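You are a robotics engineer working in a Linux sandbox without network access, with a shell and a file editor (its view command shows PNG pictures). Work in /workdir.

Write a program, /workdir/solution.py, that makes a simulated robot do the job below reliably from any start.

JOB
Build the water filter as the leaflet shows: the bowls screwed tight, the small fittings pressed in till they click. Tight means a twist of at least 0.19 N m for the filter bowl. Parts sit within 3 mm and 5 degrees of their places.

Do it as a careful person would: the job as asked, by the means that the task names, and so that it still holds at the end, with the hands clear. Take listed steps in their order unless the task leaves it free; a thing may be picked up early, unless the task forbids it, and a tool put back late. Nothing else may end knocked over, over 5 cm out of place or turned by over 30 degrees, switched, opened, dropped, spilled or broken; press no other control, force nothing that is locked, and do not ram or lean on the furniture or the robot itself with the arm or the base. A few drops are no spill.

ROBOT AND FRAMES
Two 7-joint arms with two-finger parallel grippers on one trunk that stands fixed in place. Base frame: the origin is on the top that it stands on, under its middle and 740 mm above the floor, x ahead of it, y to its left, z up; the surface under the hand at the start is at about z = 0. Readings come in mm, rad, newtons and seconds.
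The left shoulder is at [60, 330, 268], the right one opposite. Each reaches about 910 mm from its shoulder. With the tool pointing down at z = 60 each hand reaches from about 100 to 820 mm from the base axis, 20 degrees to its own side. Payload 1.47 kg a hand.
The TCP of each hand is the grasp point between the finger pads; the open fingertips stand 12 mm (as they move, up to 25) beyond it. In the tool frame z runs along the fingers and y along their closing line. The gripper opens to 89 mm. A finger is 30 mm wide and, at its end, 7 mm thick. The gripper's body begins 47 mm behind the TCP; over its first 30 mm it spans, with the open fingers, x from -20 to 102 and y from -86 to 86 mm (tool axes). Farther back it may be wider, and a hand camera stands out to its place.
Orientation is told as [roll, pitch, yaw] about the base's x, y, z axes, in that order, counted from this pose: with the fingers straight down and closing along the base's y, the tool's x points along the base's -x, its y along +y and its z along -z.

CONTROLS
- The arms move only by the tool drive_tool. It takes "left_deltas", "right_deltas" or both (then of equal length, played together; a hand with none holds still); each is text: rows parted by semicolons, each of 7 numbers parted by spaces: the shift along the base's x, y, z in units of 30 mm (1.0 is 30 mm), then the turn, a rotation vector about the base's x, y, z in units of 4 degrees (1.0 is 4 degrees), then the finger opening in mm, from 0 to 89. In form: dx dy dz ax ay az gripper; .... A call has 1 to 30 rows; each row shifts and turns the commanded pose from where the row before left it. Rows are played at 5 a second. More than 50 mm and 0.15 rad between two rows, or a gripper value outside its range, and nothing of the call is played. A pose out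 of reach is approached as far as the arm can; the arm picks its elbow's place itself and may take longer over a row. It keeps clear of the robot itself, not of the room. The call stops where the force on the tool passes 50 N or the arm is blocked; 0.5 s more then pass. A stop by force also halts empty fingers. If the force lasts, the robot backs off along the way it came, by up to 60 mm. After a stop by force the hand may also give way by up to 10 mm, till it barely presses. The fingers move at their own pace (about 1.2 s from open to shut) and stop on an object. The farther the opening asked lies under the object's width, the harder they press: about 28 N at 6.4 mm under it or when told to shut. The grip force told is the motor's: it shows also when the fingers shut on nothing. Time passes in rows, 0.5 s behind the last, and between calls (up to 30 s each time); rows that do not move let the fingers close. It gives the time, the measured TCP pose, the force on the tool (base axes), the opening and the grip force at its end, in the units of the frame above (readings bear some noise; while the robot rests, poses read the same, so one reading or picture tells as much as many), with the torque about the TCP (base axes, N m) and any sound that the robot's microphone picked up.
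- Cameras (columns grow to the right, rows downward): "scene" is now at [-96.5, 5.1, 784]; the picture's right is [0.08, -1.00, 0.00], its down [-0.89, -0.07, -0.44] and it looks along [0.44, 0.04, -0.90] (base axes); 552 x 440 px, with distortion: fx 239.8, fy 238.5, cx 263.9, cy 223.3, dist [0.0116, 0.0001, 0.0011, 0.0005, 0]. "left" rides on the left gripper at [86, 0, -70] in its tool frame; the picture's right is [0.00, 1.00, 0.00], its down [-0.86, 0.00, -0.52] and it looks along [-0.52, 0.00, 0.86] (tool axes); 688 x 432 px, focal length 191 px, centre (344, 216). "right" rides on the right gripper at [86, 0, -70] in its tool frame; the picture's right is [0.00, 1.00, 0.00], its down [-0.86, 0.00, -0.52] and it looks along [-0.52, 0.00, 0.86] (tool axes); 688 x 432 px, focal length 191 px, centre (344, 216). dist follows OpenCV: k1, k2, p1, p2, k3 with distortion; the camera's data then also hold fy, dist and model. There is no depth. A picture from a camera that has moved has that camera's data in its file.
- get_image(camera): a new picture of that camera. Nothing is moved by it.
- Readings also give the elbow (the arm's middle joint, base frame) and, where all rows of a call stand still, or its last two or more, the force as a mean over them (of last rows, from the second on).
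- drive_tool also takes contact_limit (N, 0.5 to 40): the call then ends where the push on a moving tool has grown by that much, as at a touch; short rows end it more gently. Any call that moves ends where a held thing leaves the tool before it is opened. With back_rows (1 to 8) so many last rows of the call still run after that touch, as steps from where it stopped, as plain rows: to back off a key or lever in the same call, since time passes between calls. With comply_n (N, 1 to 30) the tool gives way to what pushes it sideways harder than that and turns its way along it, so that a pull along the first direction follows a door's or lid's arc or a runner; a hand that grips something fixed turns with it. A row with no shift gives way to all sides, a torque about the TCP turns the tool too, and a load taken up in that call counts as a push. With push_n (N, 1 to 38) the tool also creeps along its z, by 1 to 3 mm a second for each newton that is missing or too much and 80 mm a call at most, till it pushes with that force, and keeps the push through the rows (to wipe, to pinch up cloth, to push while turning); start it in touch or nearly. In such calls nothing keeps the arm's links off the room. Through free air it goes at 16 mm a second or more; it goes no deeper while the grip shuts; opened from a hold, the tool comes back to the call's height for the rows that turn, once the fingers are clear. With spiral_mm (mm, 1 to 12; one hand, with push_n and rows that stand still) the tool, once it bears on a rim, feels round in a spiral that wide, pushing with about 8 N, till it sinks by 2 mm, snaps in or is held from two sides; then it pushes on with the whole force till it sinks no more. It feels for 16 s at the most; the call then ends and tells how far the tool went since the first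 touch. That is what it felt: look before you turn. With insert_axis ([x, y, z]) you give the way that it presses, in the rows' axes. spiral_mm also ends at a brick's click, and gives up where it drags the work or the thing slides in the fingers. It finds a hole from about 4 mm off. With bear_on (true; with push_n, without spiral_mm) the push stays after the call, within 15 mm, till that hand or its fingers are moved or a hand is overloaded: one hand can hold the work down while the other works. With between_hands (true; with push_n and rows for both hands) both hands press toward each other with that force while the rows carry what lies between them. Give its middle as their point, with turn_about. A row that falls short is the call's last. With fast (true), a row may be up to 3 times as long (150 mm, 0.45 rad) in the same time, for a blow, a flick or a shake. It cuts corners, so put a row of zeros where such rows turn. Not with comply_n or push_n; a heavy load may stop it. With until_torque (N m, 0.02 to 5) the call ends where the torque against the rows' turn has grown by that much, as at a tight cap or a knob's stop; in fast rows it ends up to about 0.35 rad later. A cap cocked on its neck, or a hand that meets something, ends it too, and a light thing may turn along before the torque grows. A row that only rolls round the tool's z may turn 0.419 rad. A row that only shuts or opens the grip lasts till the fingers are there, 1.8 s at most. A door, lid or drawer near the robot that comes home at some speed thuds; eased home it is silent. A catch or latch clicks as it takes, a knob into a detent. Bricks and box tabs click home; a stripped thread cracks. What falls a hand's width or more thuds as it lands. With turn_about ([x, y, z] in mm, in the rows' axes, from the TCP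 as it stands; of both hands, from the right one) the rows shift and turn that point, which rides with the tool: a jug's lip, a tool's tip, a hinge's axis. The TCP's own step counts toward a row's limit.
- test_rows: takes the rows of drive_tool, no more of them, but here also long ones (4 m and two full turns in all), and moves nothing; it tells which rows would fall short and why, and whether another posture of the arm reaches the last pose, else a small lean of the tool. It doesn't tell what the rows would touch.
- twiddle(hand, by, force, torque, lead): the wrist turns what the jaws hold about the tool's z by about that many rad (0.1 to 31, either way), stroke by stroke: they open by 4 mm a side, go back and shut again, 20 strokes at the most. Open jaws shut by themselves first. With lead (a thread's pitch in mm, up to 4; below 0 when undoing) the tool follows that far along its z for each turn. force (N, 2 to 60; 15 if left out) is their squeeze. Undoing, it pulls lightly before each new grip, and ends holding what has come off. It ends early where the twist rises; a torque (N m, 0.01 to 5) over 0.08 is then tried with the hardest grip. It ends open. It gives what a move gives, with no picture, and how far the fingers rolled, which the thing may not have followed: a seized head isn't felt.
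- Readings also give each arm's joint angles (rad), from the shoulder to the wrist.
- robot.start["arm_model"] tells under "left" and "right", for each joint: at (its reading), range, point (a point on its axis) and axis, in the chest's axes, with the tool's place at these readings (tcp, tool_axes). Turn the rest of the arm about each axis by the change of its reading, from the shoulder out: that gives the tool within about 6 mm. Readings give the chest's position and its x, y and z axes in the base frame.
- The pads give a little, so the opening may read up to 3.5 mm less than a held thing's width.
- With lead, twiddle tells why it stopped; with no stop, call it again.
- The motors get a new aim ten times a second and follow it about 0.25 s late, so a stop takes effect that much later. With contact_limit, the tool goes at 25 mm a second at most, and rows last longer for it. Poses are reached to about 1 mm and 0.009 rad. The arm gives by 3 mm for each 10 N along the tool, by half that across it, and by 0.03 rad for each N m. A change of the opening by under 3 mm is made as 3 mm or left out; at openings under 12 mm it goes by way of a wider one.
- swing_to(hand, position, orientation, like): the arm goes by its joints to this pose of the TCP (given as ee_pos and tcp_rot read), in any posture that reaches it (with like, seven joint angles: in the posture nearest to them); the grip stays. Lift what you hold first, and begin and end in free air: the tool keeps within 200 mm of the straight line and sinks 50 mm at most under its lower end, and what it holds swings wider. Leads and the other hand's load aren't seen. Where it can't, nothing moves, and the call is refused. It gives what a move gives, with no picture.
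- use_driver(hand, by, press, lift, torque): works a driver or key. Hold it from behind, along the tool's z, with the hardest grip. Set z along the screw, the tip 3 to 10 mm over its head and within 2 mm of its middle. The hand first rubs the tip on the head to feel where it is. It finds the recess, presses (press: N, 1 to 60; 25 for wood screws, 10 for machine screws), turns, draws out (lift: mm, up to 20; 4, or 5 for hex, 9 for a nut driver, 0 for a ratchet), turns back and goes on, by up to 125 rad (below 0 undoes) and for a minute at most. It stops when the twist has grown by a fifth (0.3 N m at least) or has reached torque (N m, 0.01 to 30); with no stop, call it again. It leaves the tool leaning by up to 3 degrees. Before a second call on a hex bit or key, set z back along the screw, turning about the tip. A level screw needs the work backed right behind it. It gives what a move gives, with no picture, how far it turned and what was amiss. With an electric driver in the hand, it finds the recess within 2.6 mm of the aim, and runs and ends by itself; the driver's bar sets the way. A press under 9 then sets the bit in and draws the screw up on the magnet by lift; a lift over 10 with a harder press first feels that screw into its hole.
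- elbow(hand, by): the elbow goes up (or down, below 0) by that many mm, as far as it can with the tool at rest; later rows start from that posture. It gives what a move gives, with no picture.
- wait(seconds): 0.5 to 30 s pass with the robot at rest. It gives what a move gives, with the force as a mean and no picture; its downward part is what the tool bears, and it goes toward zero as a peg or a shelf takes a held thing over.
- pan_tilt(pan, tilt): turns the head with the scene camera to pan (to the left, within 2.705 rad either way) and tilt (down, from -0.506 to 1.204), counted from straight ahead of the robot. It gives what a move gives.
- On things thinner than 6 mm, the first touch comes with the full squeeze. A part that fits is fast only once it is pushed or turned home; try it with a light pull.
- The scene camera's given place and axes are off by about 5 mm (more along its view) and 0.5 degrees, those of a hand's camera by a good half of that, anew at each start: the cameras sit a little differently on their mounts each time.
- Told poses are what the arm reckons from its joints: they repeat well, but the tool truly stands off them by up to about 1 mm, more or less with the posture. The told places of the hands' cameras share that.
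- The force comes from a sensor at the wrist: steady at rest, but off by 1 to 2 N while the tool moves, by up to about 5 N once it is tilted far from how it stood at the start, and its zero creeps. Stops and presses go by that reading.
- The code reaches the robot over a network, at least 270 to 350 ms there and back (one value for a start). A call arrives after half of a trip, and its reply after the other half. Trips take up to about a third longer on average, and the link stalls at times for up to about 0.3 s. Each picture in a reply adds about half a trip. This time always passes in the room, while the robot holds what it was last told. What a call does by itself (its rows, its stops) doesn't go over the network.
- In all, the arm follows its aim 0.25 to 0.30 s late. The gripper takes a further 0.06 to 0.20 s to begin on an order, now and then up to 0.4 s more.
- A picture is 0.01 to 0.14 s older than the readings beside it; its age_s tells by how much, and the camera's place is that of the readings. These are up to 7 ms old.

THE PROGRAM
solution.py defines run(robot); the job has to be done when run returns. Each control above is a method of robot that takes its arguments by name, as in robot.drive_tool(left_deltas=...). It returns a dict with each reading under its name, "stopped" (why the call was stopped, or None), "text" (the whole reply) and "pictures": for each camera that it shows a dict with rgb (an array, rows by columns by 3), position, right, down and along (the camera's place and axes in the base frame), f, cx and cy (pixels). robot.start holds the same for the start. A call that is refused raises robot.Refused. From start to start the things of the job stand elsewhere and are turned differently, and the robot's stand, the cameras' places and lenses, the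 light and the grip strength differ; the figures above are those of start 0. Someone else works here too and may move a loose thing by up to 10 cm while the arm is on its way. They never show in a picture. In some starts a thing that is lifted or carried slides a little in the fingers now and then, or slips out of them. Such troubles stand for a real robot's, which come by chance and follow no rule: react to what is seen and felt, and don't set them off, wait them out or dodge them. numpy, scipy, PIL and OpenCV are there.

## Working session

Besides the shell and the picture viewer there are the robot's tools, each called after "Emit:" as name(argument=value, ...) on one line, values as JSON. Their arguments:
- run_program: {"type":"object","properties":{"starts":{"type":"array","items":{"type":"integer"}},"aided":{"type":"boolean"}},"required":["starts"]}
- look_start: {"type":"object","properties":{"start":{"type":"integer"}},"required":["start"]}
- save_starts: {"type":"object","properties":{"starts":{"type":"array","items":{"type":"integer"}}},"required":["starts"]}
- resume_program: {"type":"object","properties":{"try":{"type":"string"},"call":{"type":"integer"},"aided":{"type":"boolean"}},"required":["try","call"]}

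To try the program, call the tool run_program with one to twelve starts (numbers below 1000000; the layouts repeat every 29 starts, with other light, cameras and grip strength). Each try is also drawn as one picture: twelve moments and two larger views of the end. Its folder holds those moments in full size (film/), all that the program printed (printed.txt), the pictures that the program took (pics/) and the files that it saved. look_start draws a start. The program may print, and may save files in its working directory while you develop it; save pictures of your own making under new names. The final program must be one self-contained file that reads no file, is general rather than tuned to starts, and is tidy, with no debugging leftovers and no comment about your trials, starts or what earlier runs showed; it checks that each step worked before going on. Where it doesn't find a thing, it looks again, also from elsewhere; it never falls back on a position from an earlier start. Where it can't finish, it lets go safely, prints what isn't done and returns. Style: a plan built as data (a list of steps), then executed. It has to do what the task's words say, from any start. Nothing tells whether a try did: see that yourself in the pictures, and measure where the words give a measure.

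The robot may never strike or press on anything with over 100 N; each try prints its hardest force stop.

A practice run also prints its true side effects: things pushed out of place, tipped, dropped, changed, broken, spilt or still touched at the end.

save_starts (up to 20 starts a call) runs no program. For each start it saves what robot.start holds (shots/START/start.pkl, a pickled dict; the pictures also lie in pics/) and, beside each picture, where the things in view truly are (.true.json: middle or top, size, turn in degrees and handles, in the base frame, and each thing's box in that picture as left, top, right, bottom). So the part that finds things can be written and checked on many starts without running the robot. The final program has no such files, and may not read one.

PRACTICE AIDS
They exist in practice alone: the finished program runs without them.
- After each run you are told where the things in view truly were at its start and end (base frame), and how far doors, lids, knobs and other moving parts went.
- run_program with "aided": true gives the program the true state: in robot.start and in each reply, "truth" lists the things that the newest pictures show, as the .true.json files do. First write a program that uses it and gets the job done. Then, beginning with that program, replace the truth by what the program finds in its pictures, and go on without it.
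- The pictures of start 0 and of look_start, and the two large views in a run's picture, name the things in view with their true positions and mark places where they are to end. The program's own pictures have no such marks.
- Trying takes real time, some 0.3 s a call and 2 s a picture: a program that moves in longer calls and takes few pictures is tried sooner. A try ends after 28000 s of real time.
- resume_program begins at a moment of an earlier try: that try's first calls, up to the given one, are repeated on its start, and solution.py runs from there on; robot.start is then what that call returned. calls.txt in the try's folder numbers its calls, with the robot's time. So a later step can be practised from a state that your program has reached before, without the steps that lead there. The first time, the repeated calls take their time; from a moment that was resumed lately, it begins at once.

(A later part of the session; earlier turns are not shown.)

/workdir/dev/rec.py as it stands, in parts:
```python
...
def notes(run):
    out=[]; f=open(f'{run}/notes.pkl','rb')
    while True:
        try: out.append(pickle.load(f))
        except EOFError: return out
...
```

Emit:
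run_program(starts=[66,79,95,108,84,86,68,74], aided=true)

```text
start 66: the program ran to its end; ended at 1390 s after 661 calls; force stops 0; side effects: none; picture: runs/026_start66/film.png
truly, at the start (base frame, mm): white cartridge middle [119.0, -208.0, 17.0], turned 90.0 degrees; black cartridge middle [314.0, 284.0, 44.0], turned 83.0 degrees; orange cartridge middle [247.0, -293.0, 44.0], turned 75.0 degrees; filter bowl middle [391.0, 214.0, 36.0], turned -45.0 degrees; filter bowl middle [267.0, -182.0, 36.0], turned -26.0 degrees; filter bowl middle [437.0, -289.0, 35.0], turned -18.0 degrees; filter spout middle [403.0, -77.0, 76.0], turned 0.0 degrees; inlet elbow middle [169.0, 232.0, 12.0], turned 168.0 degrees; flush stopper middle [361.0, 360.0, 18.0], turned 113.0 degrees; flow knob middle [424.0, 12.0, 19.0], turned 116.0 degrees; water filter leaflet middle [593.0, 42.0, 133.0], turned -91.0 degrees; beige work board middle [308.0, 35.0, 12.0], turned -90.0 degrees; filter base middle [246.0, 35.0, 39.0], turned -90.0 degrees
truly, at the end (base frame, mm): white cartridge middle [246.0, 121.0, 88.0], turned -165.0 degrees; black cartridge middle [246.0, 37.0, 88.0], turned 83.0 degrees; orange cartridge middle [246.0, -48.0, 88.0], turned 69.0 degrees; filter bowl middle [246.0, 36.0, 89.0], turned 12.0 degrees; filter bowl middle [246.0, 121.0, 89.0], turned 9.0 degrees; filter bowl middle [247.0, -49.0, 89.0], turned -34.0 degrees; filter spout middle [245.0, -106.0, 109.0], turned -91.0 degrees; inlet elbow middle [257.0, 175.0, 62.0], turned -89.0 degrees; flush stopper middle [223.0, 175.0, 58.0], turned 38.0 degrees; flow knob middle [223.0, -107.0, 57.0], turned 121.0 degrees
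Trying again: the right hand has lost what it held.
The filter is built.
[661] END t1390 cpu88 real4333 rss303

start 79: the program ran to its end; ended at 1278 s after 608 calls; force stops 0; side effects: none; picture: runs/026_start79/film.png
truly, at the start (base frame, mm): white cartridge middle [445.0, -276.0, 17.0], turned 90.0 degrees; black cartridge middle [129.0, 187.0, 44.0], turned 47.0 degrees; orange cartridge middle [347.0, -325.0, 44.0], turned 89.0 degrees; filter bowl middle [295.0, -62.0, 36.0], turned -108.0 degrees; filter bowl middle [308.0, -205.0, 57.0], turned -90.0 degrees; filter bowl middle [283.0, -361.0, 34.0], turned -31.0 degrees; filter spout middle [353.0, -127.0, 76.0], turned 0.0 degrees; inlet elbow middle [154.0, 262.0, 16.0], turned 94.0 degrees; flush stopper middle [306.0, 336.0, 16.0], turned 123.0 degrees; flow knob middle [373.0, 71.0, 19.0], turned 83.0 degrees; water filter leaflet middle [544.0, 51.0, 133.0], turned -82.0 degrees; beige work board middle [258.0, -15.0, 12.0], turned -90.0 degrees; filter base middle [196.0, -15.0, 39.0], turned -90.0 degrees
truly, at the end (base frame, mm): white cartridge middle [196.0, 72.0, 88.0], turned -45.0 degrees; black cartridge middle [196.0, -12.0, 88.0], turned 48.0 degrees; orange cartridge middle [197.0, -98.0, 88.0], turned 107.0 degrees; filter bowl middle [196.0, -12.0, 89.0], turned 9.0 degrees; filter bowl middle [196.0, 73.0, 89.0], turned -84.0 degrees; filter bowl middle [196.0, -97.0, 89.0], turned -89.0 degrees; filter spout middle [195.0, -155.0, 109.0], turned -91.0 degrees; inlet elbow middle [208.0, 127.0, 62.0], turned -90.0 degrees; flush stopper middle [174.0, 127.0, 58.0], turned -71.0 degrees; flow knob middle [173.0, -155.0, 57.0], turned 88.0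 degrees
The filter is built.
[608] END t1278 cpu75 real3982 rss256

start 95: the program ran to its end; ended at 1917 s after 850 calls; force stops 0; side effects: none; picture: runs/026_start95/film.png
truly, at the start (base frame, mm): white cartridge middle [119.0, -208.0, 17.0], turned 90.0 degrees; black cartridge middle [314.0, 284.0, 44.0], turned 83.0 degrees; orange cartridge middle [247.0, -293.0, 44.0], turned 75.0 degrees; filter bowl middle [391.0, 214.0, 36.0], turned -45.0 degrees; filter bowl middle [267.0, -182.0, 36.0], turned -26.0 degrees; filter bowl middle [437.0, -289.0, 35.0], turned -18.0 degrees; filter spout middle [403.0, -77.0, 76.0], turned 0.0 degrees; inlet elbow middle [169.0, 232.0, 12.0], turned 168.0 degrees; flush stopper middle [361.0, 360.0, 18.0], turned 113.0 degrees; flow knob middle [424.0, 12.0, 19.0], turned 116.0 degrees; water filter leaflet middle [593.0, 42.0, 133.0], turned -91.0 degrees; filter base middle [246.0, 35.0, 39.0], turned -90.0 degrees; beige work board middle [308.0, 35.0, 12.0], turned -90.0 degrees
truly, at the end (base frame, mm): white cartridge middle [246.0, 124.0, 88.0], turned -165.0 degrees; black cartridge middle [247.0, 39.0, 88.0], turned 83.0 degrees; orange cartridge middle [246.0, -46.0, 88.0], turned 75.0 degrees; filter bowl middle [246.0, 39.0, 89.0], turned 12.0 degrees; filter bowl middle [246.0, 124.0, 89.0], turned 13.0 degrees; filter spout middle [401.0, -80.0, 75.0], turned -1.0 degrees; inlet elbow middle [170.0, 232.0, 12.0], turned 172.0 degrees; flush stopper middle [361.0, 361.0, 18.0], turned 113.0 degrees; flow knob middle [424.0, 13.0, 19.0], turned 116.0 degrees
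Trying again: the left hand has lost what it held.
Trying again: the right hand has lost what it held.
Trying again: the right bowl was not found.
Trying again: the right bowl was not found.
Trying again: the right bowl was not found.
Trying again: the right bowl was not found.
Not done: right bowl, flush stopper, inlet elbow, flow knob, spout.
[850] END t1917 cpu335 real5367 rss232

start 108: the program ran to its end; ended at 1272 s after 611 calls; force stops 0; side effects: none; picture: runs/026_start108/film.png
truly, at the start (base frame, mm): white cartridge middle [445.0, -276.0, 17.0], turned 90.0 degrees; black cartridge middle [129.0, 187.0, 44.0], turned 47.0 degrees; orange cartridge middle [347.0, -325.0, 44.0], turned 89.0 degrees; filter bowl middle [295.0, -62.0, 36.0], turned -108.0 degrees; filter bowl middle [308.0, -205.0, 57.0], turned -90.0 degrees; filter bowl middle [283.0, -361.0, 34.0], turned -31.0 degrees; filter spout middle [353.0, -127.0, 76.0], turned 0.0 degrees; inlet elbow middle [154.0, 262.0, 16.0], turned 94.0 degrees; flush stopper middle [306.0, 336.0, 16.0], turned 123.0 degrees; flow knob middle [373.0, 71.0, 19.0], turned 83.0 degrees; water filter leaflet middle [544.0, 51.0, 133.0], turned -82.0 degrees; beige work board middle [258.0, -15.0, 12.0], turned -90.0 degrees; filter base middle [196.0, -15.0, 39.0], turned -90.0 degrees
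truly, at the end (base frame, mm): white cartridge middle [197.0, 73.0, 88.0], turned -46.0 degrees; black cartridge middle [197.0, -11.0, 88.0], turned 40.0 degrees; orange cartridge middle [197.0, -97.0, 88.0], turned 104.0 degrees; filter bowl middle [197.0, -11.0, 89.0], turned 12.0 degrees; filter bowl middle [197.0, 74.0, 89.0], turned -78.0 degrees; filter bowl middle [197.0, -96.0, 89.0], turned -85.0 degrees; filter spout middle [195.0, -154.0, 109.0], turned -91.0 degrees; inlet elbow middle [209.0, 128.0, 62.0], turned -89.0 degrees; flush stopper middle [175.0, 128.0, 58.0], turned -71.0 degrees; flow knob middle [173.0, -154.0, 57.0], turned 92.0 degrees
The filter is built.
[611] END t1271 cpu78 real3992 rss266

start 84: the simulator could not run this start; take another

start 86: the program ran to its end; ended at 1297 s after 606 calls; force stops 0; side effects: none; picture: runs/026_start86/film.png
truly, at the start (base frame, mm): white cartridge middle [228.0, -180.0, 44.0], turned -90.0 degrees; black cartridge middle [376.0, 269.0, 44.0], turned 80.0 degrees; orange cartridge middle [199.0, -254.0, 44.0], turned -99.0 degrees; filter bowl middle [384.0, 40.0, 36.0], turned 169.0 degrees; filter bowl middle [358.0, -155.0, 57.0], turned -90.0 degrees; filter bowl middle [358.0, -245.0, 57.0], turned -90.0 degrees; filter spout middle [403.0, -77.0, 76.0], turned 0.0 degrees; inlet elbow middle [173.0, 262.0, 14.0], turned 178.0 degrees; flush stopper middle [462.0, 370.0, 16.0], turned 17.0 degrees; flow knob middle [401.0, 162.0, 19.0], turned -169.0 degrees; water filter leaflet middle [571.0, 82.0, 133.0], turned -89.0 degrees; beige work board middle [308.0, 35.0, 12.0], turned -90.0 degrees; filter base middle [246.0, 35.0, 39.0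], turned -90.0 degrees
truly, at the end (base frame, mm): white cartridge middle [247.0, 122.0, 88.0], turned -73.0 degrees; black cartridge middle [246.0, 38.0, 88.0], turned 80.0 degrees; orange cartridge middle [246.0, -48.0, 88.0], turned -99.0 degrees; filter bowl middle [246.0, 37.0, 89.0], turned -1.0 degrees; filter bowl middle [246.0, 122.0, 89.0], turned -83.0 degrees; filter bowl middle [246.0, -48.0, 89.0], turned -68.0 degrees; filter spout middle [244.0, -105.0, 109.0], turned -91.0 degrees; inlet elbow middle [258.0, 176.0, 62.0], turned -90.0 degrees; flush stopper middle [224.0, 176.0, 58.0], turned 41.0 degrees; flow knob middle [222.0, -106.0, 57.0], turned -166.0 degrees
The filter is built.
[606] END t1297 cpu73 real4076 rss297

start 68: the program ran to its end; ended at 1250 s after 608 calls; force stops 0; side effects: none; picture: runs/026_start68/film.png
truly, at the start (base frame, mm): white cartridge middle [485.0, -193.0, 17.0], turned -83.0 degrees; black cartridge middle [121.0, 124.0, 17.0], turned 179.0 degrees; orange cartridge middle [197.0, -262.0, 44.0], turned -27.0 degrees; filter bowl middle [344.0, 54.0, 36.0], turned -99.0 degrees; filter bowl middle [358.0, -155.0, 57.0], turned -90.0 degrees; filter bowl middle [320.0, -249.0, 36.0], turned 93.0 degrees; filter spout middle [403.0, -77.0, 76.0], turned 0.0 degrees; inlet elbow middle [186.0, 235.0, 16.0], turned -122.0 degrees; flush stopper middle [238.0, 346.0, 18.0], turned -144.0 degrees; flow knob middle [358.0, 255.0, 19.0], turned 137.0 degrees; water filter leaflet middle [578.0, 41.0, 133.0], turned -92.0 degrees; beige work board middle [308.0, 35.0, 12.0], turned -90.0 degrees; filter base middle [246.0, 35.0, 39.0], turned -90.0 degrees
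truly, at the end (base frame, mm): white cartridge middle [245.0, 123.0, 88.0], turned -52.0 degrees; black cartridge middle [246.0, 38.0, 88.0], turned -29.0 degrees; orange cartridge middle [247.0, -47.0, 88.0], turned -27.0 degrees; filter bowl middle [246.0, 38.0, 89.0], turned 1.0 degrees; filter bowl middle [245.0, 123.0, 89.0], turned -77.0 degrees; filter bowl middle [247.0, -47.0, 89.0], turned -18.0 degrees; filter spout middle [246.0, -104.0, 109.0], turned -91.0 degrees; inlet elbow middle [257.0, 177.0, 62.0], turned -89.0 degrees; flush stopper middle [223.0, 177.0, 58.0], turned 172.0 degrees; flow knob middle [223.0, -105.0, 57.0], turned 133.0 degrees
The filter is built.
[608] END t1250 cpu73 real4019 rss247

start 74: the program ran to its end; ended at 1639 s after 751 calls; force stops 0; side effects: none; picture: runs/026_start74/film.png
truly, at the start (base frame, mm): white cartridge middle [127.0, -172.0, 17.0], turned 174.0 degrees; black cartridge middle [335.0, 350.0, 44.0], turned -56.0 degrees; orange cartridge middle [270.0, -297.0, 17.0], turned 96.0 degrees; filter bowl middle [358.0, 275.0, 57.0], turned -90.0 degrees; filter bowl middle [379.0, 78.0, 36.0], turned -88.0 degrees; filter bowl middle [368.0, -249.0, 35.0], turned -90.0 degrees; filter spout middle [403.0, -27.0, 76.0], turned 0.0 degrees; inlet elbow middle [454.0, 326.0, 12.0], turned 36.0 degrees; flush stopper middle [331.0, 411.0, 18.0], turned 114.0 degrees; flow knob middle [368.0, 192.0, 19.0], turned 167.0 degrees; filter base middle [246.0, 85.0, 39.0], turned -90.0 degrees; water filter leaflet middle [561.0, 36.0, 133.0], turned -93.0 degrees; beige work board middle [308.0, 85.0, 12.0], turned -90.0 degrees
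truly, at the end (base frame, mm): white cartridge middle [246.0, 176.0, 88.0], turned 161.0 degrees; black cartridge middle [247.0, 90.0, 88.0], turned -117.0 degrees; orange cartridge middle [247.0, 5.0, 88.0], turned -90.0 degrees; filter bowl middle [247.0, 176.0, 89.0], turned -80.0 degrees; filter bowl middle [247.0, 91.0, 89.0], turned 26.0 degrees; filter bowl middle [247.0, 6.0, 89.0], turned -30.0 degrees; filter spout middle [245.0, -53.0, 109.0], turned -89.0 degrees; inlet elbow middle [259.0, 230.0, 62.0], turned -89.0 degrees; flush stopper middle [225.0, 230.0, 58.0], turned -131.0 degrees; flow knob middle [223.0, -52.0, 57.0], turned 164.0 degrees
Trying again: the flush stopper sits in the fingers so that they would not fit in.
Trying again: the left hand has lost what it held.
The filter is built.
[751] END t1639 cpu121 real5020 rss292
```

```bash
cd /workdir; cut -c1-220 runs/026_start95/brief.txt | grep -E 'MOVE|TROUBLE|SURVEY|INSPECT|grip' | tail -50; ls runs/026_start95 | head -30
```

```text
[36] SURVEY 8 base [246.2  35.7   8. ] leaflet True | bowl err[ 2.1  0.1 -0.1] tilt88/89 | bowl err[-0.2 -0.7 -0.1] tilt90/90 | bowl err[ 1.7  1.1 -0.1] tilt90/90 | orange err[1.2 0.6 0.1] tilt0/0 | flow k err[-0.4  0.4 
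[36] MOVE black cartridge right 0>0@-92 cam low w 35.0 [314. 284.   8.] -> [246.  39.  52.] final t66 cpu23
[47]   grip gap 34.8 off [ 0.  -0.   0.9] F [0.2 0.  0.4]
[63] MOVE white cartridge left 30>60@-15 cam up w 35.0 [  82. -207.   17.] -> [247. 122.  52.] final t133 cpu26
[81]   grip gap 33.6 off [0.2 0.2 0. ] F [0.1 0.1 0.5]
[113] MOVE orange cartridge left 0>0@-106 cam low w 35.0 [ 248. -292.    8.] -> [245. -47.  52.] final t229 cpu31
[125]   grip gap 34.0 off [ 0.  -0.  -0.8] F [0.2 0.3 0.1]
[155] MOVE bowl right 30>60@-0 cam up w 56.0 [425. 179.  36.] -> [246.  38.  48.] final t301 cpu35
[175]   grip gap 54.8 off [ 0.5 -0.1  0.1] F [-0.1 -0.6  0.2]
[230] MOVE bowl left 30>60@15 cam up w 56.0 [ 312. -202.   36.] -> [248. 123.  48.] final t483 cpu38
[249]   grip gap 54.8 off [-0.   0.1 -1. ] F [-0.1  0.3  0. ]
[251] TROUBLE the left hand has lost what it held
[286] SURVEY 8 base [246.4  36.6   8. ] leaflet True | bowl err[ 2.  -1.  -0.2] tilt87/89 | bowl err[ 0.9  0.3 -0.4] tilt180/180 | flow k err[-0.3 -0.1  0. ] tilt0/0 | flush  err[ 0.8  0.5 -1.1] tilt90/91 | inlet  err[0.
[286] MOVE bowl right 60>30@-90 cam up w 56.0 [ 253. -196.  105.] -> [ 335. -492.   28.] via t587 cpu53
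[298]   grip gap 54.8 off [ 0.1 -0.1  0. ] F [0.5 0.2 1. ]
[301] TROUBLE the right hand has lost what it held
[342] SURVEY 8 base [246.4  36.6   8. ] leaflet True | bowl err[ 2.5 -0.6 -0.2] tilt88/89 | bowl NONE | flow k err[1.  0.3 0. ] tilt0/0 | flush  err[ 0.5  0.4 -1.1] tilt90/91 | inlet  err[ 0.1 -0.2  0.3] tilt88/90 | spou
[372] SURVEY 15 base [246.5  36.4   8. ] leaflet True | bowl err[ 2.5 -0.6 -0.2] tilt88/89 | bowl NONE | flow k err[ 1.1 -0.9 -0. ] tilt0/0 | flush  err[ 0.7  0.4 -1.1] tilt90/91 | inlet  err[ 0.1 -0.1  0.3] tilt88/90 | 
[398] SURVEY 14 base [246.6  36.4   8. ] leaflet True | bowl err[ 1.6 -1.8 -0. ] tilt88/89 | bowl NONE | flow k err[ 0.4 -0.4  0. ] tilt0/0 | flush  err[ 1.   0.4 -1.1] tilt90/91 | inlet  err[0.3 0.1 0.3] tilt88/90 | spo
[398] MOVE bowl left 28>60@-0 cam up w 56.0 [ 453. -336.   33.] -> [247. 124.  48.] final t838 cpu110
[409]   grip gap 55.6 off [-0.  -0.3 -0.7] F [-0.1  0.4  0.6]
[471] TROUBLE the right bowl was not found
[509] SURVEY 8 base [246.5  36.8   8. ] leaflet True | bowl NONE | flow k err[0.2 0.  0. ] tilt0/0 | flush  err[ 0.8 -0.6 -1.1] tilt90/91 | inlet  err[ 0.4 -0.1  0.4] tilt88/90 | spout err[ 1.2  1.2 -2.5] tilt8/8 yaw1
[539] SURVEY 15 base [246.5  36.7   8. ] leaflet True | bowl NONE | flow k err[ 0.5 -1.1  0. ] tilt0/0 | flush  err[ 1.  -0.3 -1.1] tilt90/91 | inlet  err[0.2 0.1 0.3] tilt88/90 | spout err[ 1.8  0.3 -2.3] tilt8/8 yaw0
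[565] SURVEY 14 base [246.6  36.8   8. ] leaflet True | bowl NONE | flow k err[ 0.2 -0.1  0. ] tilt0/0 | flush  err[ 1.1 -0.3 -1.1] tilt90/91 | inlet  err[0.1 0.2 0.1] tilt87/90 | spout err[ 0.7  0.4 -1.9] tilt7/8 yaw1
[565] TROUBLE the right bowl was not found
[597] SURVEY 8 base [246.7  37.    8. ] leaflet True | bowl NONE | flow k err[0.1 0.  0. ] tilt0/0 | flush  err[ 1.  -0.4 -1.1] tilt90/91 | inlet  err[0.6 0.  0.5] tilt88/90 | spout err[ 1.8  1.3 -2.7] tilt9/8 yaw2
[627] SURVEY 15 base [246.6  36.7   8. ] leaflet True | bowl NONE | flow k err[ 0.4 -0.7  0. ] tilt0/0 | flush  err[ 0.9 -0.4 -1.1] tilt90/91 | inlet  err[ 0.6 -0.1  0.8] tilt88/90 | spout err[ 1.8  0.9 -2.3] tilt8/8 yaw
[653] SURVEY 14 base [246.5  36.6   8. ] leaflet True | bowl NONE | flow k err[ 0.5 -0.3 -0. ] tilt0/0 | flush  err[ 0.9 -0.5 -1.1] tilt90/91 | inlet  err[0.2 0.  0.2] tilt88/90 | spout err[ 0.9  0.3 -1.8] tilt7/8 yaw1
[653] TROUBLE the right bowl was not found
[685] SURVEY 8 base [246.3  36.8   8. ] leaflet True | bowl NONE | flow k err[-0.3 -0.2  0. ] tilt0/0 | flush  err[ 0.7 -0.5 -1.1] tilt90/91 | inlet  err[ 0.  -0.1  0.3] tilt88/90 | spout err[ 1.6  1.2 -2.7] tilt9/8 yaw1
[715] SURVEY 15 base [246.4  36.6   8. ] leaflet True | bowl NONE | flow k err[ 0.5 -0.9  0. ] tilt0/0? | flush  err[ 0.8 -0.5 -1.1] tilt90/91 | inlet  err[ 0.1 -0.   0.3] tilt88/90 | spout err[ 1.7  0.6 -2.2] tilt8/8 ya
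[726] INSPECT flow knob 3 [ 0.9  0.5 -0. ][-0.  -0.  -2.2] err[ 1.4 -0.4 -0. ] tilt0/0
[758] SURVEY 14 base [246.6  36.6   8. ] leaflet True | bowl NONE | flow k err[0.4 0.  0. ] tilt0/0 | flush  err[ 1.  -0.5 -1.1] tilt90/91 | inlet  err[0.2 0.  0.2] tilt88/90 | spout err[ 0.8  0.1 -1.6] tilt7/8 yaw1
[758] TROUBLE the right bowl was not found
[790] SURVEY 8 base [246.4  36.8   8. ] leaflet True | bowl NONE | flow k err[-0.1  0.   0. ] tilt0/0 | flush  err[ 0.8 -0.5 -1.1] tilt90/91 | inlet  err[ 0.3 -0.1  0.8] tilt91/90 | spout err[ 1.2  1.1 -2.5] tilt8/8 yaw1
[820] SURVEY 15 base [246.5  36.6   8. ] leaflet True | bowl NONE | flow k err[ 0.4 -0.6  0. ] tilt0/0 | flush  err[ 1.2 -0.3 -1.1] tilt90/91 | inlet  err[ 0.6 -0.1  0.3] tilt88/90 | spout err[ 1.7  0.5 -2.1] tilt8/8 yaw
[846] SURVEY 14 base [246.5  36.6   8. ] leaflet True | bowl NONE | flow k err[0.6 0.2 0. ] tilt0/0 | flush  err[ 1.1 -0.4 -1.1] tilt90/91 | inlet  err[ 0.5 -0.1  0.2] tilt88/90 | spout err[ 0.8  0.3 -1.8] tilt7/8 yaw1
brief.txt
calls.txt
film
film.png
log.txt
notes.pkl
pics
printed.txt
sol_copy.py
solution.py
state_0.pkl
state_113.pkl
state_155.pkl
state_230.pkl
state_253.pkl
state_286.pkl
state_303.pkl
state_36.pkl
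state_398.pkl
state_471.pkl
state_565.pkl
state_63.pkl
state_653.pkl
state_758.pkl
```

View /workdir/runs/026_start95/film.png

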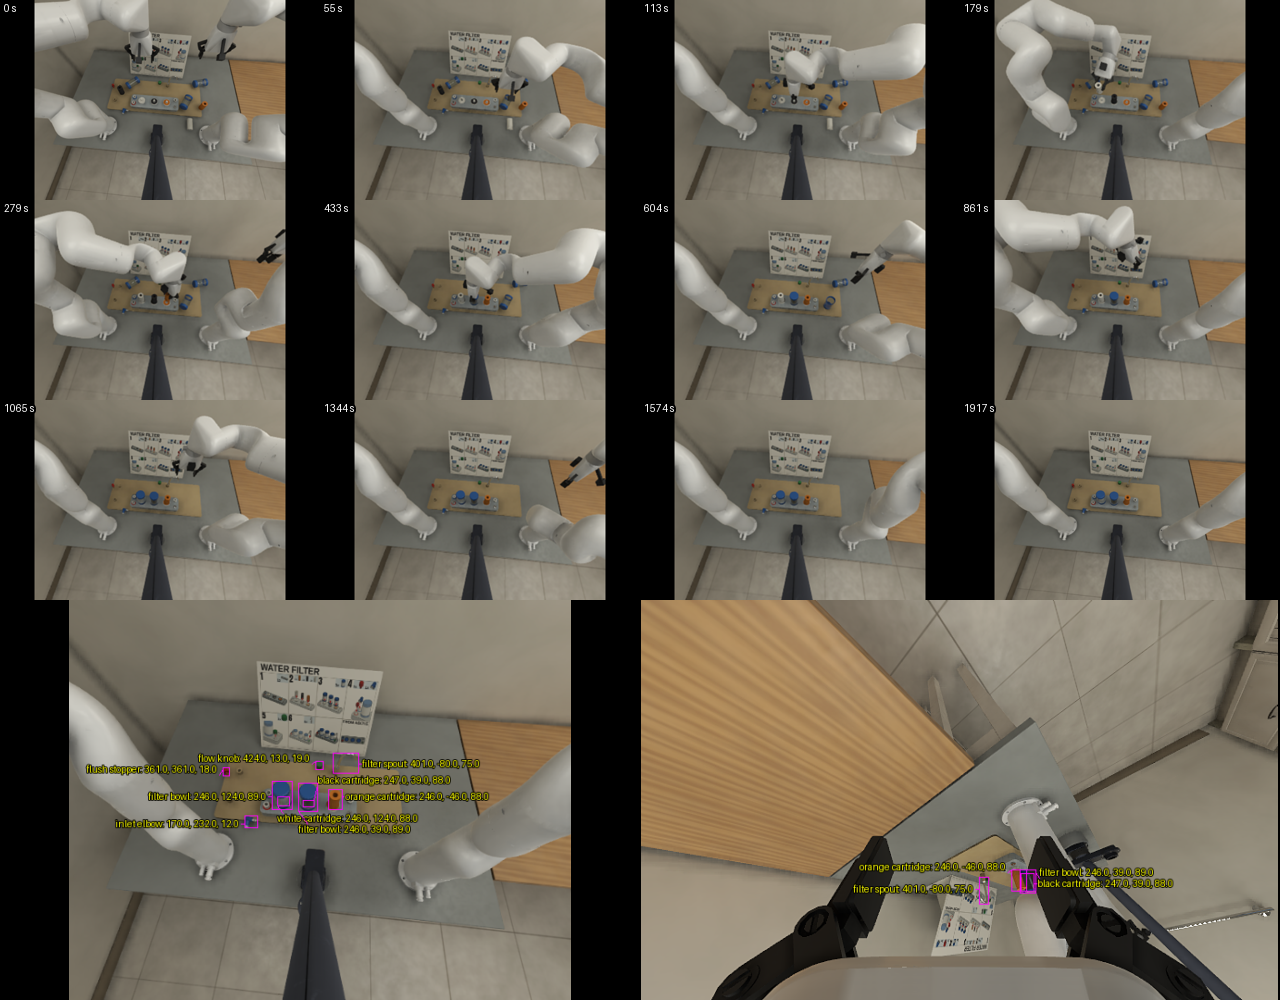

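```bash
cd /workdir; awk '$1+0>=247 && $1+0<=254 || $1+0>=294 && $1+0<=312' runs/026_start95/log.txt | cut -c1-420; cat runs/026_start95/printed.txt | tail -5; ls runs/026_start95/film; ls runs/026_start95/pics | sed -n 1,200p | grep -v json | tr '\n' ' '
```

```text
247 t515 drive_tool left  rows1 g72.0 p[ 271.  -182.9   99.4] r[  0.4  29.9 153.8] F[0.1 0.1 0. ] M[-0.01, 0.03, -0.02] gap72.4/0.0 
248 t519 drive_tool left {'contact_limit': 5.0} rows16 g72.0 p[ 271.3 -183.1   46.7] r[ -0.3  30.  153. ] F[-0.1  0.2  0. ] M[-0.02, 0.0, 0.01] gap72.4/0.0 
249 t521 drive_tool left  rows1 g0.00 p[ 271.3 -183.2   46.5] r[ -0.3  30.  153. ] F[-0.1  0.3  0. ] M[-0.02, -0.03, 0.01] gap54.8/27.3 
250 t523 drive_tool left {'contact_limit': 12.0} rows4 g0.00 p[ 271.7 -183.    62.3] r[ -0.3  30.  153. ] F[ 0.1  0.4 -1.2] M[-0.06, -0.02, -0.03] gap54.8/27.5 
251 t525 drive_tool left  rows28 g0.00 p[ 271.6 -183.3  185.9] r[  0.   30.2 153.5] F[ 0.   0.6 -0.1] M[-0.08, 0.02, -0.03] gap18.8/1.2 stopped in row 6 (left hand): the held thing left the tool; the commanded pose is now the measured one
252 t528 drive_tool left {'contact_limit': 10.0} rows11 g0.00 p[ 256.7 -175.1  236.3] r[  0.   30.3 153.6] F[-0.2  0.7 -0.1] M[-0.09, -0.02, -0.04] gap0.0/22.1 
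253 t529 drive_tool left  rows3 g0.00 p[ 255.1 -176.1  275.7] r[  0.   30.2 153.5] F[-0.1  0.3  0. ] M[-0.04, -0.01, -0.02] gap0.0/22.4 
254 t532 drive_tool left  rows1 g89.0 p[ 255.3 -176.   275.3] r[  0.   30.2 153.5] F[ 0.   0.4 -0.2] M[-0.05, 0.0, -0.02] gap88.8/0.1 
294 t614 wait  {'seconds': 0.5} 
295 t0 get_image  {'camera': 'right'} 
296 t615 drive_tool right  rows1 g72.0 p[ 256.2 -197.   139.9] r[  0.   60.5 -15.4] F[-0.2 -0.2  0.8] M[-0.01, -0.12, -0.01] gap71.6/0.1 
297 t621 drive_tool right {'contact_limit': 5.0} rows24 g72.0 p[ 256.6 -197.1   61.9] r[ -0.3  59.5 -15.7] F[0.3 0.1 0.8] M[-0.03, -0.09, 0.03] gap71.6/0.0 
298 t623 drive_tool right  rows1 g0.00 p[ 256.5 -197.1   62. ] r[ -0.3  59.5 -15.7] F[0.5 0.2 1. ] M[-0.05, -0.06, 0.04] gap54.8/27.5 
299 t625 drive_tool right {'contact_limit': 12.0} rows4 g0.00 p[ 256.5 -197.1   78.5] r[ -0.3  59.4 -15.7] F[-0.1  0.2 -0.5] M[-0.03, -0.05, 0.02] gap54.8/27.1 
300 t632 drive_tool right  rows30 g0.00 p[ 332.5 -328.1  106.1] r[ -30.5  -15.3 -159.3] F[-0.3  0.3 -0.5] M[-0.05, -0.07, 0.0] gap54.8/27.7 
301 t634 drive_tool right  rows20 g0.00 p[ 337.5 -353.8  106.3] r[-24.1 -21.  177.1] F[0.1 0.4 0.5] M[-0.08, -0.03, 0.01] gap32.0/1.5 stopped in row 5 (right hand): the held thing left the tool; the commanded pose is now the measured one
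302 t637 drive_tool right {'contact_limit': 10.0} rows11 g0.00 p[ 348.2 -368.4  156.9] r[-23.9 -20.9 177. ] F[-0.3  0.1  0.1] M[-0.02, -0.05, -0.02] gap0.0/22.1 
303 t638 drive_tool right  rows3 g0.00 p[ 347.8 -368.8  196.2] r[-24.3 -21.3 177.1] F[-0.5 -0.3  0.1] M[0.02, -0.07, -0.04] gap0.0/23.0 
304 t640 drive_tool right  rows1 g89.0 p[ 347.8 -368.7  196. ] r[-24.3 -21.3 177.2] F[-0.4 -0.1  0.5] M[-0.02, -0.09, -0.03] gap88.8/0.0 
305 t642 swing_to right  p[ 330.6 -444.6  166. ] r[-24.2 -28.  166.7] F[-0.2  0.1  0.4] M[-0.04, -0.05, -0.01] gap88.8/0.0 dq0.02 
306 t644 swing_to right  p[ 303.6 -511.3  155.6] r[-27.2 -29.2 158.2] F[-0.4  0.   0.5] M[-0.04, -0.07, -0.04] gap88.8/0.0 dq0.04 
307 t646 swing_to right  p[ 267.  -578.   169.5] r[-29.  -25.7 149.1] F[ 0.  -0.2  0.4] M[-0.01, -0.01, 0.0] gap88.8/0.2 dq0.01 
308 t648 swing_to right  p[ 209.2 -642.2  202.8] r[-25.6 -19.8 137.6] F[-0.2  0.   0.2] M[-0.01, -0.03, -0.01] gap88.8/0.0 dq0.06 
309 t650 swing_to right  p[ 127.7 -691.4  241.8] r[-18.3 -15.2 124.9] F[-0.3 -0.4  0.4] M[0.02, -0.03, 0.0] gap88.8/0.1 dq0.08 
310 t652 swing_to right  p[  33.7 -714.7  268.9] r[ -9.6 -14.7 112.1] F[-0.3  0.   0.4] M[-0.01, -0.05, -0.01] gap88.8/0.0 dq0.04 
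311 t654 swing_to right  p[ 171.5 -625.   265.1] r[  7.6 -15.6 101.2] F[-0.3 -0.1  0.1] M[0.01, -0.05, -0.01] gap88.8/0.0 dq0.08 
312 t656 swing_to right  p[ 236.6 -505.4  266.1] r[10.9 -3.6 93.7] F[ 0.  -0.2  0.6] M[0.03, -0.03, -0.01] gap88.8/0.1 dq0.06 
Trying again: the right bowl was not found.
Trying again: the right bowl was not found.
Trying again: the right bowl was not found.
Not done: right bowl, flush stopper, inlet elbow, flow knob, spout.
[850] END t1917 cpu335 real5367 rss232
00_0s.png
01_55s.png
02_113s.png
03_179s.png
04_279s.png
05_433s.png
06_604s.png
07_861s.png
08_1065s.png
09_1344s.png
10_1574s.png
11_1917s.png
000_left.png 000_right.png 000_scene.png 011_left.png 016_left.png 020_left.png 024_left.png 033_right.png 038_right.png 042_right.png 045_right.png 051_right.png 056_right.png 065_right.png 070_right.png 079_right.png 093_left.png 098_left.png 108_left.png 111_left.png 119_right.png 130_left.png 139_left.png 145_left.png 149_left.png 157_left.png 160_left.png 167_right.png 177_left.png 186_left.png 201_right.png 205_right.png 213_right.png 217_right.png 227_right.png 232_right.png 283_left.png 287_left.png 300_left.png 304_left.png 307_left.png 310_left.png 319_right.png 323_right.png 326_right.png 329_right.png 335_right.png 339_right.png 360_right.png 364_right.png 368_right.png 371_right.png 378_left.png 382_left.png 385_left.png 388_left.png 392_left.png 395_left.png 398_left.png 401_left.png 410_right.png 414_right.png 417_right.png 420_right.png 425_right.png 429_right.png 432_right.png 440_left.png 444_left.png 447_left.png 452_left.png 456_left.png 464_left.png 468_left.png 478_left.png 489_right.png 533_right.png 537_right.png 541_right.png 544_right.png 553_left.png 557_left.png 560_left.png 563_left.png 566_left.png 570_left.png 573_left.png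 576_left.png 585_right.png 588_right.png 591_right.png 594_right.png 599_right.png 603_right.png 606_right.png 614_left.png 618_left.png 621_left.png 626_left.png 630_left.png 
```

```bash
cd /workdir/runs/026_start95/pics; python3 - <<'EOF'
from PIL import Image, ImageDraw
names=['319_right','323_right','326_right','329_right','360_right','364_right']
W=Image.new('RGB',(688*2,432*3))
for i,n in enumerate(names):
    im=Image.open(n+'.png').convert('RGB'); ImageDraw.Draw(im).text((5,5),n,fill=(255,255,0)); W.paste(im,(688*(i%2),432*(i//2)))
W.save('/tmp/m.png')
EOF
```

```text
(no output)
```

View /tmp/m.png

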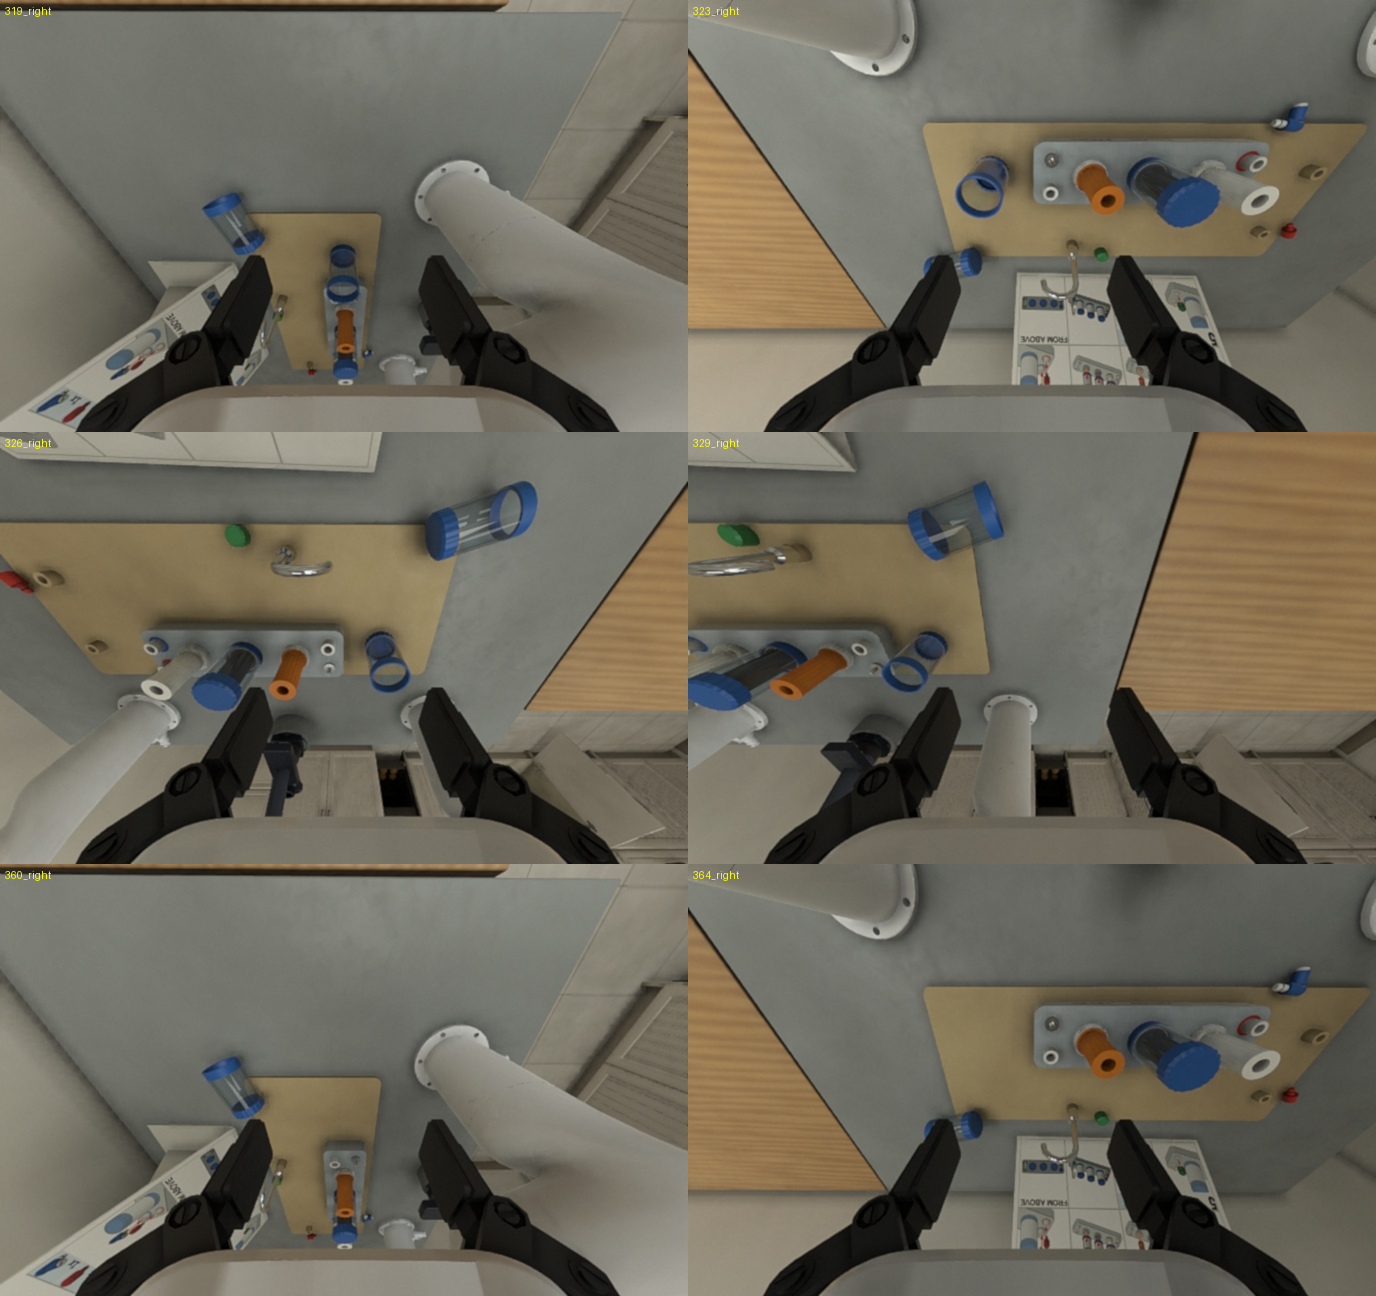

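```bash
cd /workdir/runs/026_start95/pics; python3 - <<'EOF'
from PIL import Image, ImageDraw
names=['368_right','371_right','410_right','414_right','417_right','425_right','429_right','432_right']
W=Image.new('RGB',(688*2,432*4))
for i,n in enumerate(names):
    im=Image.open(n+'.png').convert('RGB'); ImageDraw.Draw(im).text((5,5),n,fill=(255,255,0)); W.paste(im,(688*(i%2),432*(i//2)))
W.save('/tmp/m.png')
EOF
grep -n -i -E "heard|thud" ../log.txt | cut -c1-260 | head
```

```text
(no output)
```

View /tmp/m.png

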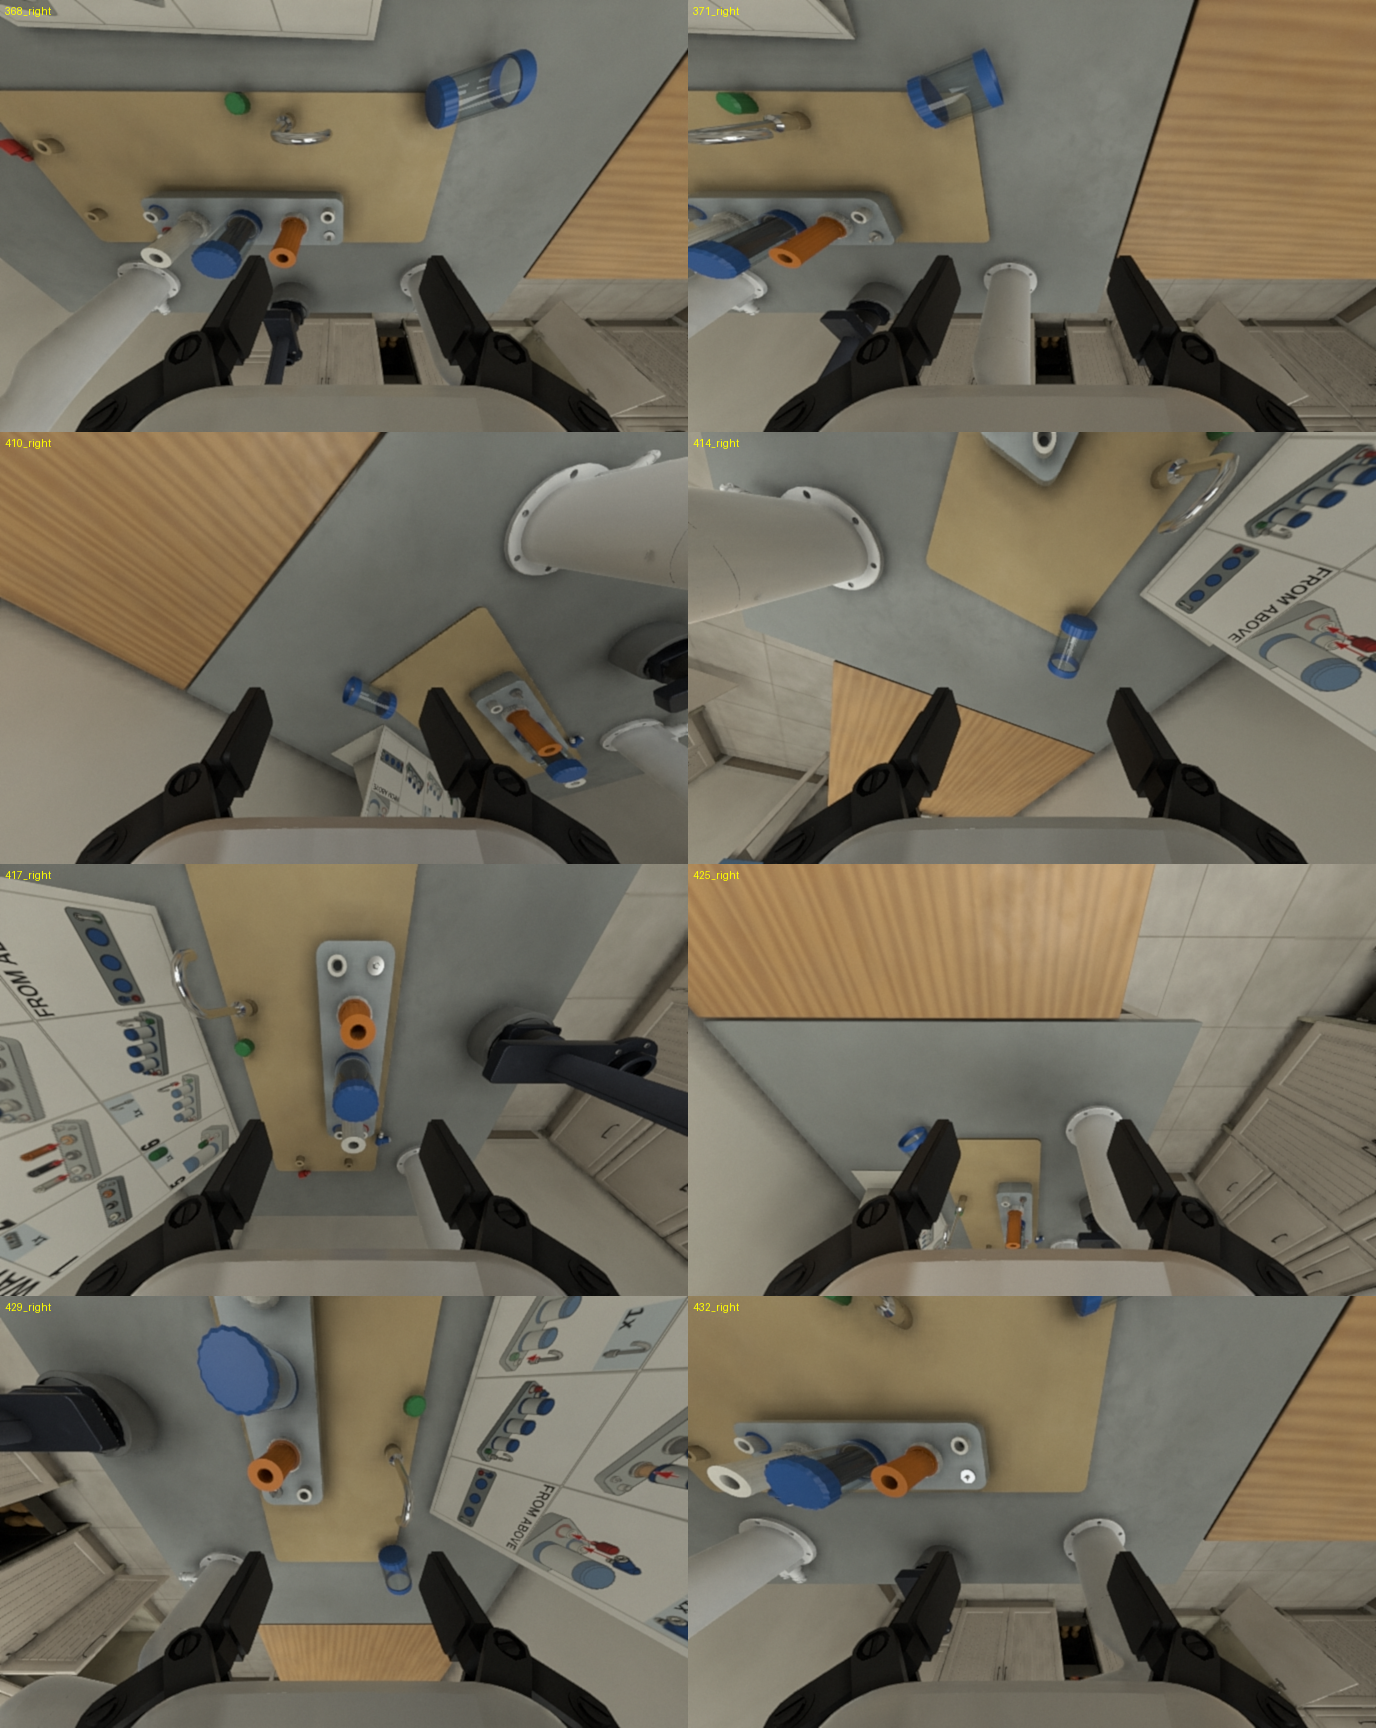

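```bash
cd /workdir/dev; python3 - <<'EOF'
from rec import *
run='/workdir/runs/026_start95'
for k in notes(run):
    if k['what']=='survey':
        seen={tuple(np.round(t['centre'])) for ts in k['truth'] for t in ts if 'bowl' in t['name']}
        print(k['views'][-1][0],sorted(seen))
EOF
cd /workdir/runs/026_start95/pics; python3 -c "
from PIL import Image
im=Image.open('414_right.png').crop((140,300,400,432)).resize((1040,528),Image.LANCZOS); im.save('/tmp/m.png')"; cat ../calls.txt | sed -n 298,305p | cut -c1-300
```

```text
36 [(np.float64(267.0), np.float64(-182.0), np.float64(36.0)), (np.float64(391.0), np.float64(214.0), np.float64(36.0)), (np.float64(437.0), np.float64(-289.0), np.float64(35.0))]
286 [(np.float64(246.0), np.float64(38.0), np.float64(97.0)), (np.float64(246.0), np.float64(39.0), np.float64(89.0)), (np.float64(252.0), np.float64(-196.0), np.float64(57.0)), (np.float64(267.0), np.float64(-182.0), np.float64(36.0)), (np.float64(267.0), np.float64(-181.0), np.float64(36.0)), (np.float64(437.0), np.float64(-289.0), np.float64(35.0)), (np.float64(437.0), np.float64(-288.0), np.float64(35.0))]
342 [(np.float64(246.0), np.float64(39.0), np.float64(89.0)), (np.float64(252.0), np.float64(-196.0), np.float64(57.0)), (np.float64(427.0), np.float64(-1242.0), np.float64(29.0)), (np.float64(437.0), np.float64(-288.0), np.float64(35.0))]
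372 [(np.float64(246.0), np.float64(39.0), np.float64(89.0)), (np.float64(427.0), np.float64(-1242.0), np.float64(29.0)), (np.float64(437.0), np.float64(-288.0), np.float64(35.0))]
398 [(np.float64(246.0), np.float64(39.0), np.float64(89.0)), (np.float64(427.0), np.float64(-1242.0), np.float64(29.0)), (np.float64(437.0), np.float64(-288.0), np.float64(35.0))]
509 [(np.float64(246.0), np.float64(39.0), np.float64(89.0)), (np.float64(246.0), np.float64(124.0), np.float64(89.0)), (np.float64(246.0), np.float64(124.0), np.float64(97.0)), (np.float64(246.0), np.float64(124.0), np.float64(185.0)), (np.float64(248.0), np.float64(124.0), np.float64(233.0)), (np.float64(427.0), np.float64(-1242.0), np.float64(29.0))]
539 [(np.float64(246.0), np.float64(39.0), np.float64(89.0)), (np.float64(246.0), np.float64(124.0), np.float64(89.0)), (np.float64(427.0), np.float64(-1242.0), np.float64(29.0))]
565 [(np.float64(246.0), np.float64(39.0), np.float64(89.0)), (np.float64(246.0), np.float64(124.0), np.float64(89.0)), (np.float64(427.0), np.float64(-1242.0), np.float64(29.0))]
597 [(np.float64(246.0), np.float64(39.0), np.float64(89.0)), (np.float64(246.0), np.float64(124.0), np.float64(89.0)), (np.float64(427.0), np.float64(-1242.0), np.float64(29.0))]
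627 [(np.float64(246.0), np.float64(39.0), np.float64(89.0)), (np.float64(246.0), np.float64(124.0), np.float64(89.0)), (np.float64(427.0), np.float64(-1242.0), np.float64(29.0))]
653 [(np.float64(246.0), np.float64(39.0), np.float64(89.0)), (np.float64(246.0), np.float64(124.0), np.float64(89.0)), (np.float64(427.0), np.float64(-1242.0), np.float64(29.0))]
685 [(np.float64(246.0), np.float64(39.0), np.float64(89.0)), (np.float64(246.0), np.float64(124.0), np.float64(89.0)), (np.float64(427.0), np.float64(-1242.0), np.float64(29.0))]
715 [(np.float64(246.0), np.float64(39.0), np.float64(89.0)), (np.float64(246.0), np.float64(124.0), np.float64(89.0)), (np.float64(427.0), np.float64(-1242.0), np.float64(29.0))]
726 [(np.float64(246.0), np.float64(39.0), np.float64(89.0)), (np.float64(246.0), np.float64(124.0), np.float64(89.0)), (np.float64(427.0), np.float64(-1242.0), np.float64(29.0))]
758 [(np.float64(246.0), np.float64(39.0), np.float64(89.0)), (np.float64(246.0), np.float64(124.0), np.float64(89.0)), (np.float64(427.0), np.float64(-1242.0), np.float64(29.0))]
790 [(np.float64(246.0), np.float64(39.0), np.float64(89.0)), (np.float64(246.0), np.float64(124.0), np.float64(89.0)), (np.float64(427.0), np.float64(-1242.0), np.float64(29.0))]
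820 [(np.float64(246.0), np.float64(39.0), np.float64(89.0)), (np.float64(246.0), np.float64(124.0), np.float64(89.0)), (np.float64(427.0), np.float64(-1242.0), np.float64(29.0))]
846 [(np.float64(246.0), np.float64(39.0), np.float64(89.0)), (np.float64(246.0), np.float64(124.0), np.float64(89.0)), (np.float64(427.0), np.float64(-1242.0), np.float64(29.0))]
298 623.3 s drive_tool
299 625.0 s drive_tool
300 631.8 s drive_tool
301 633.5 s drive_tool
302 636.6 s drive_tool
303 638.0 s drive_tool
304 640.5 s drive_tool
305 642.4 s swing_to
```

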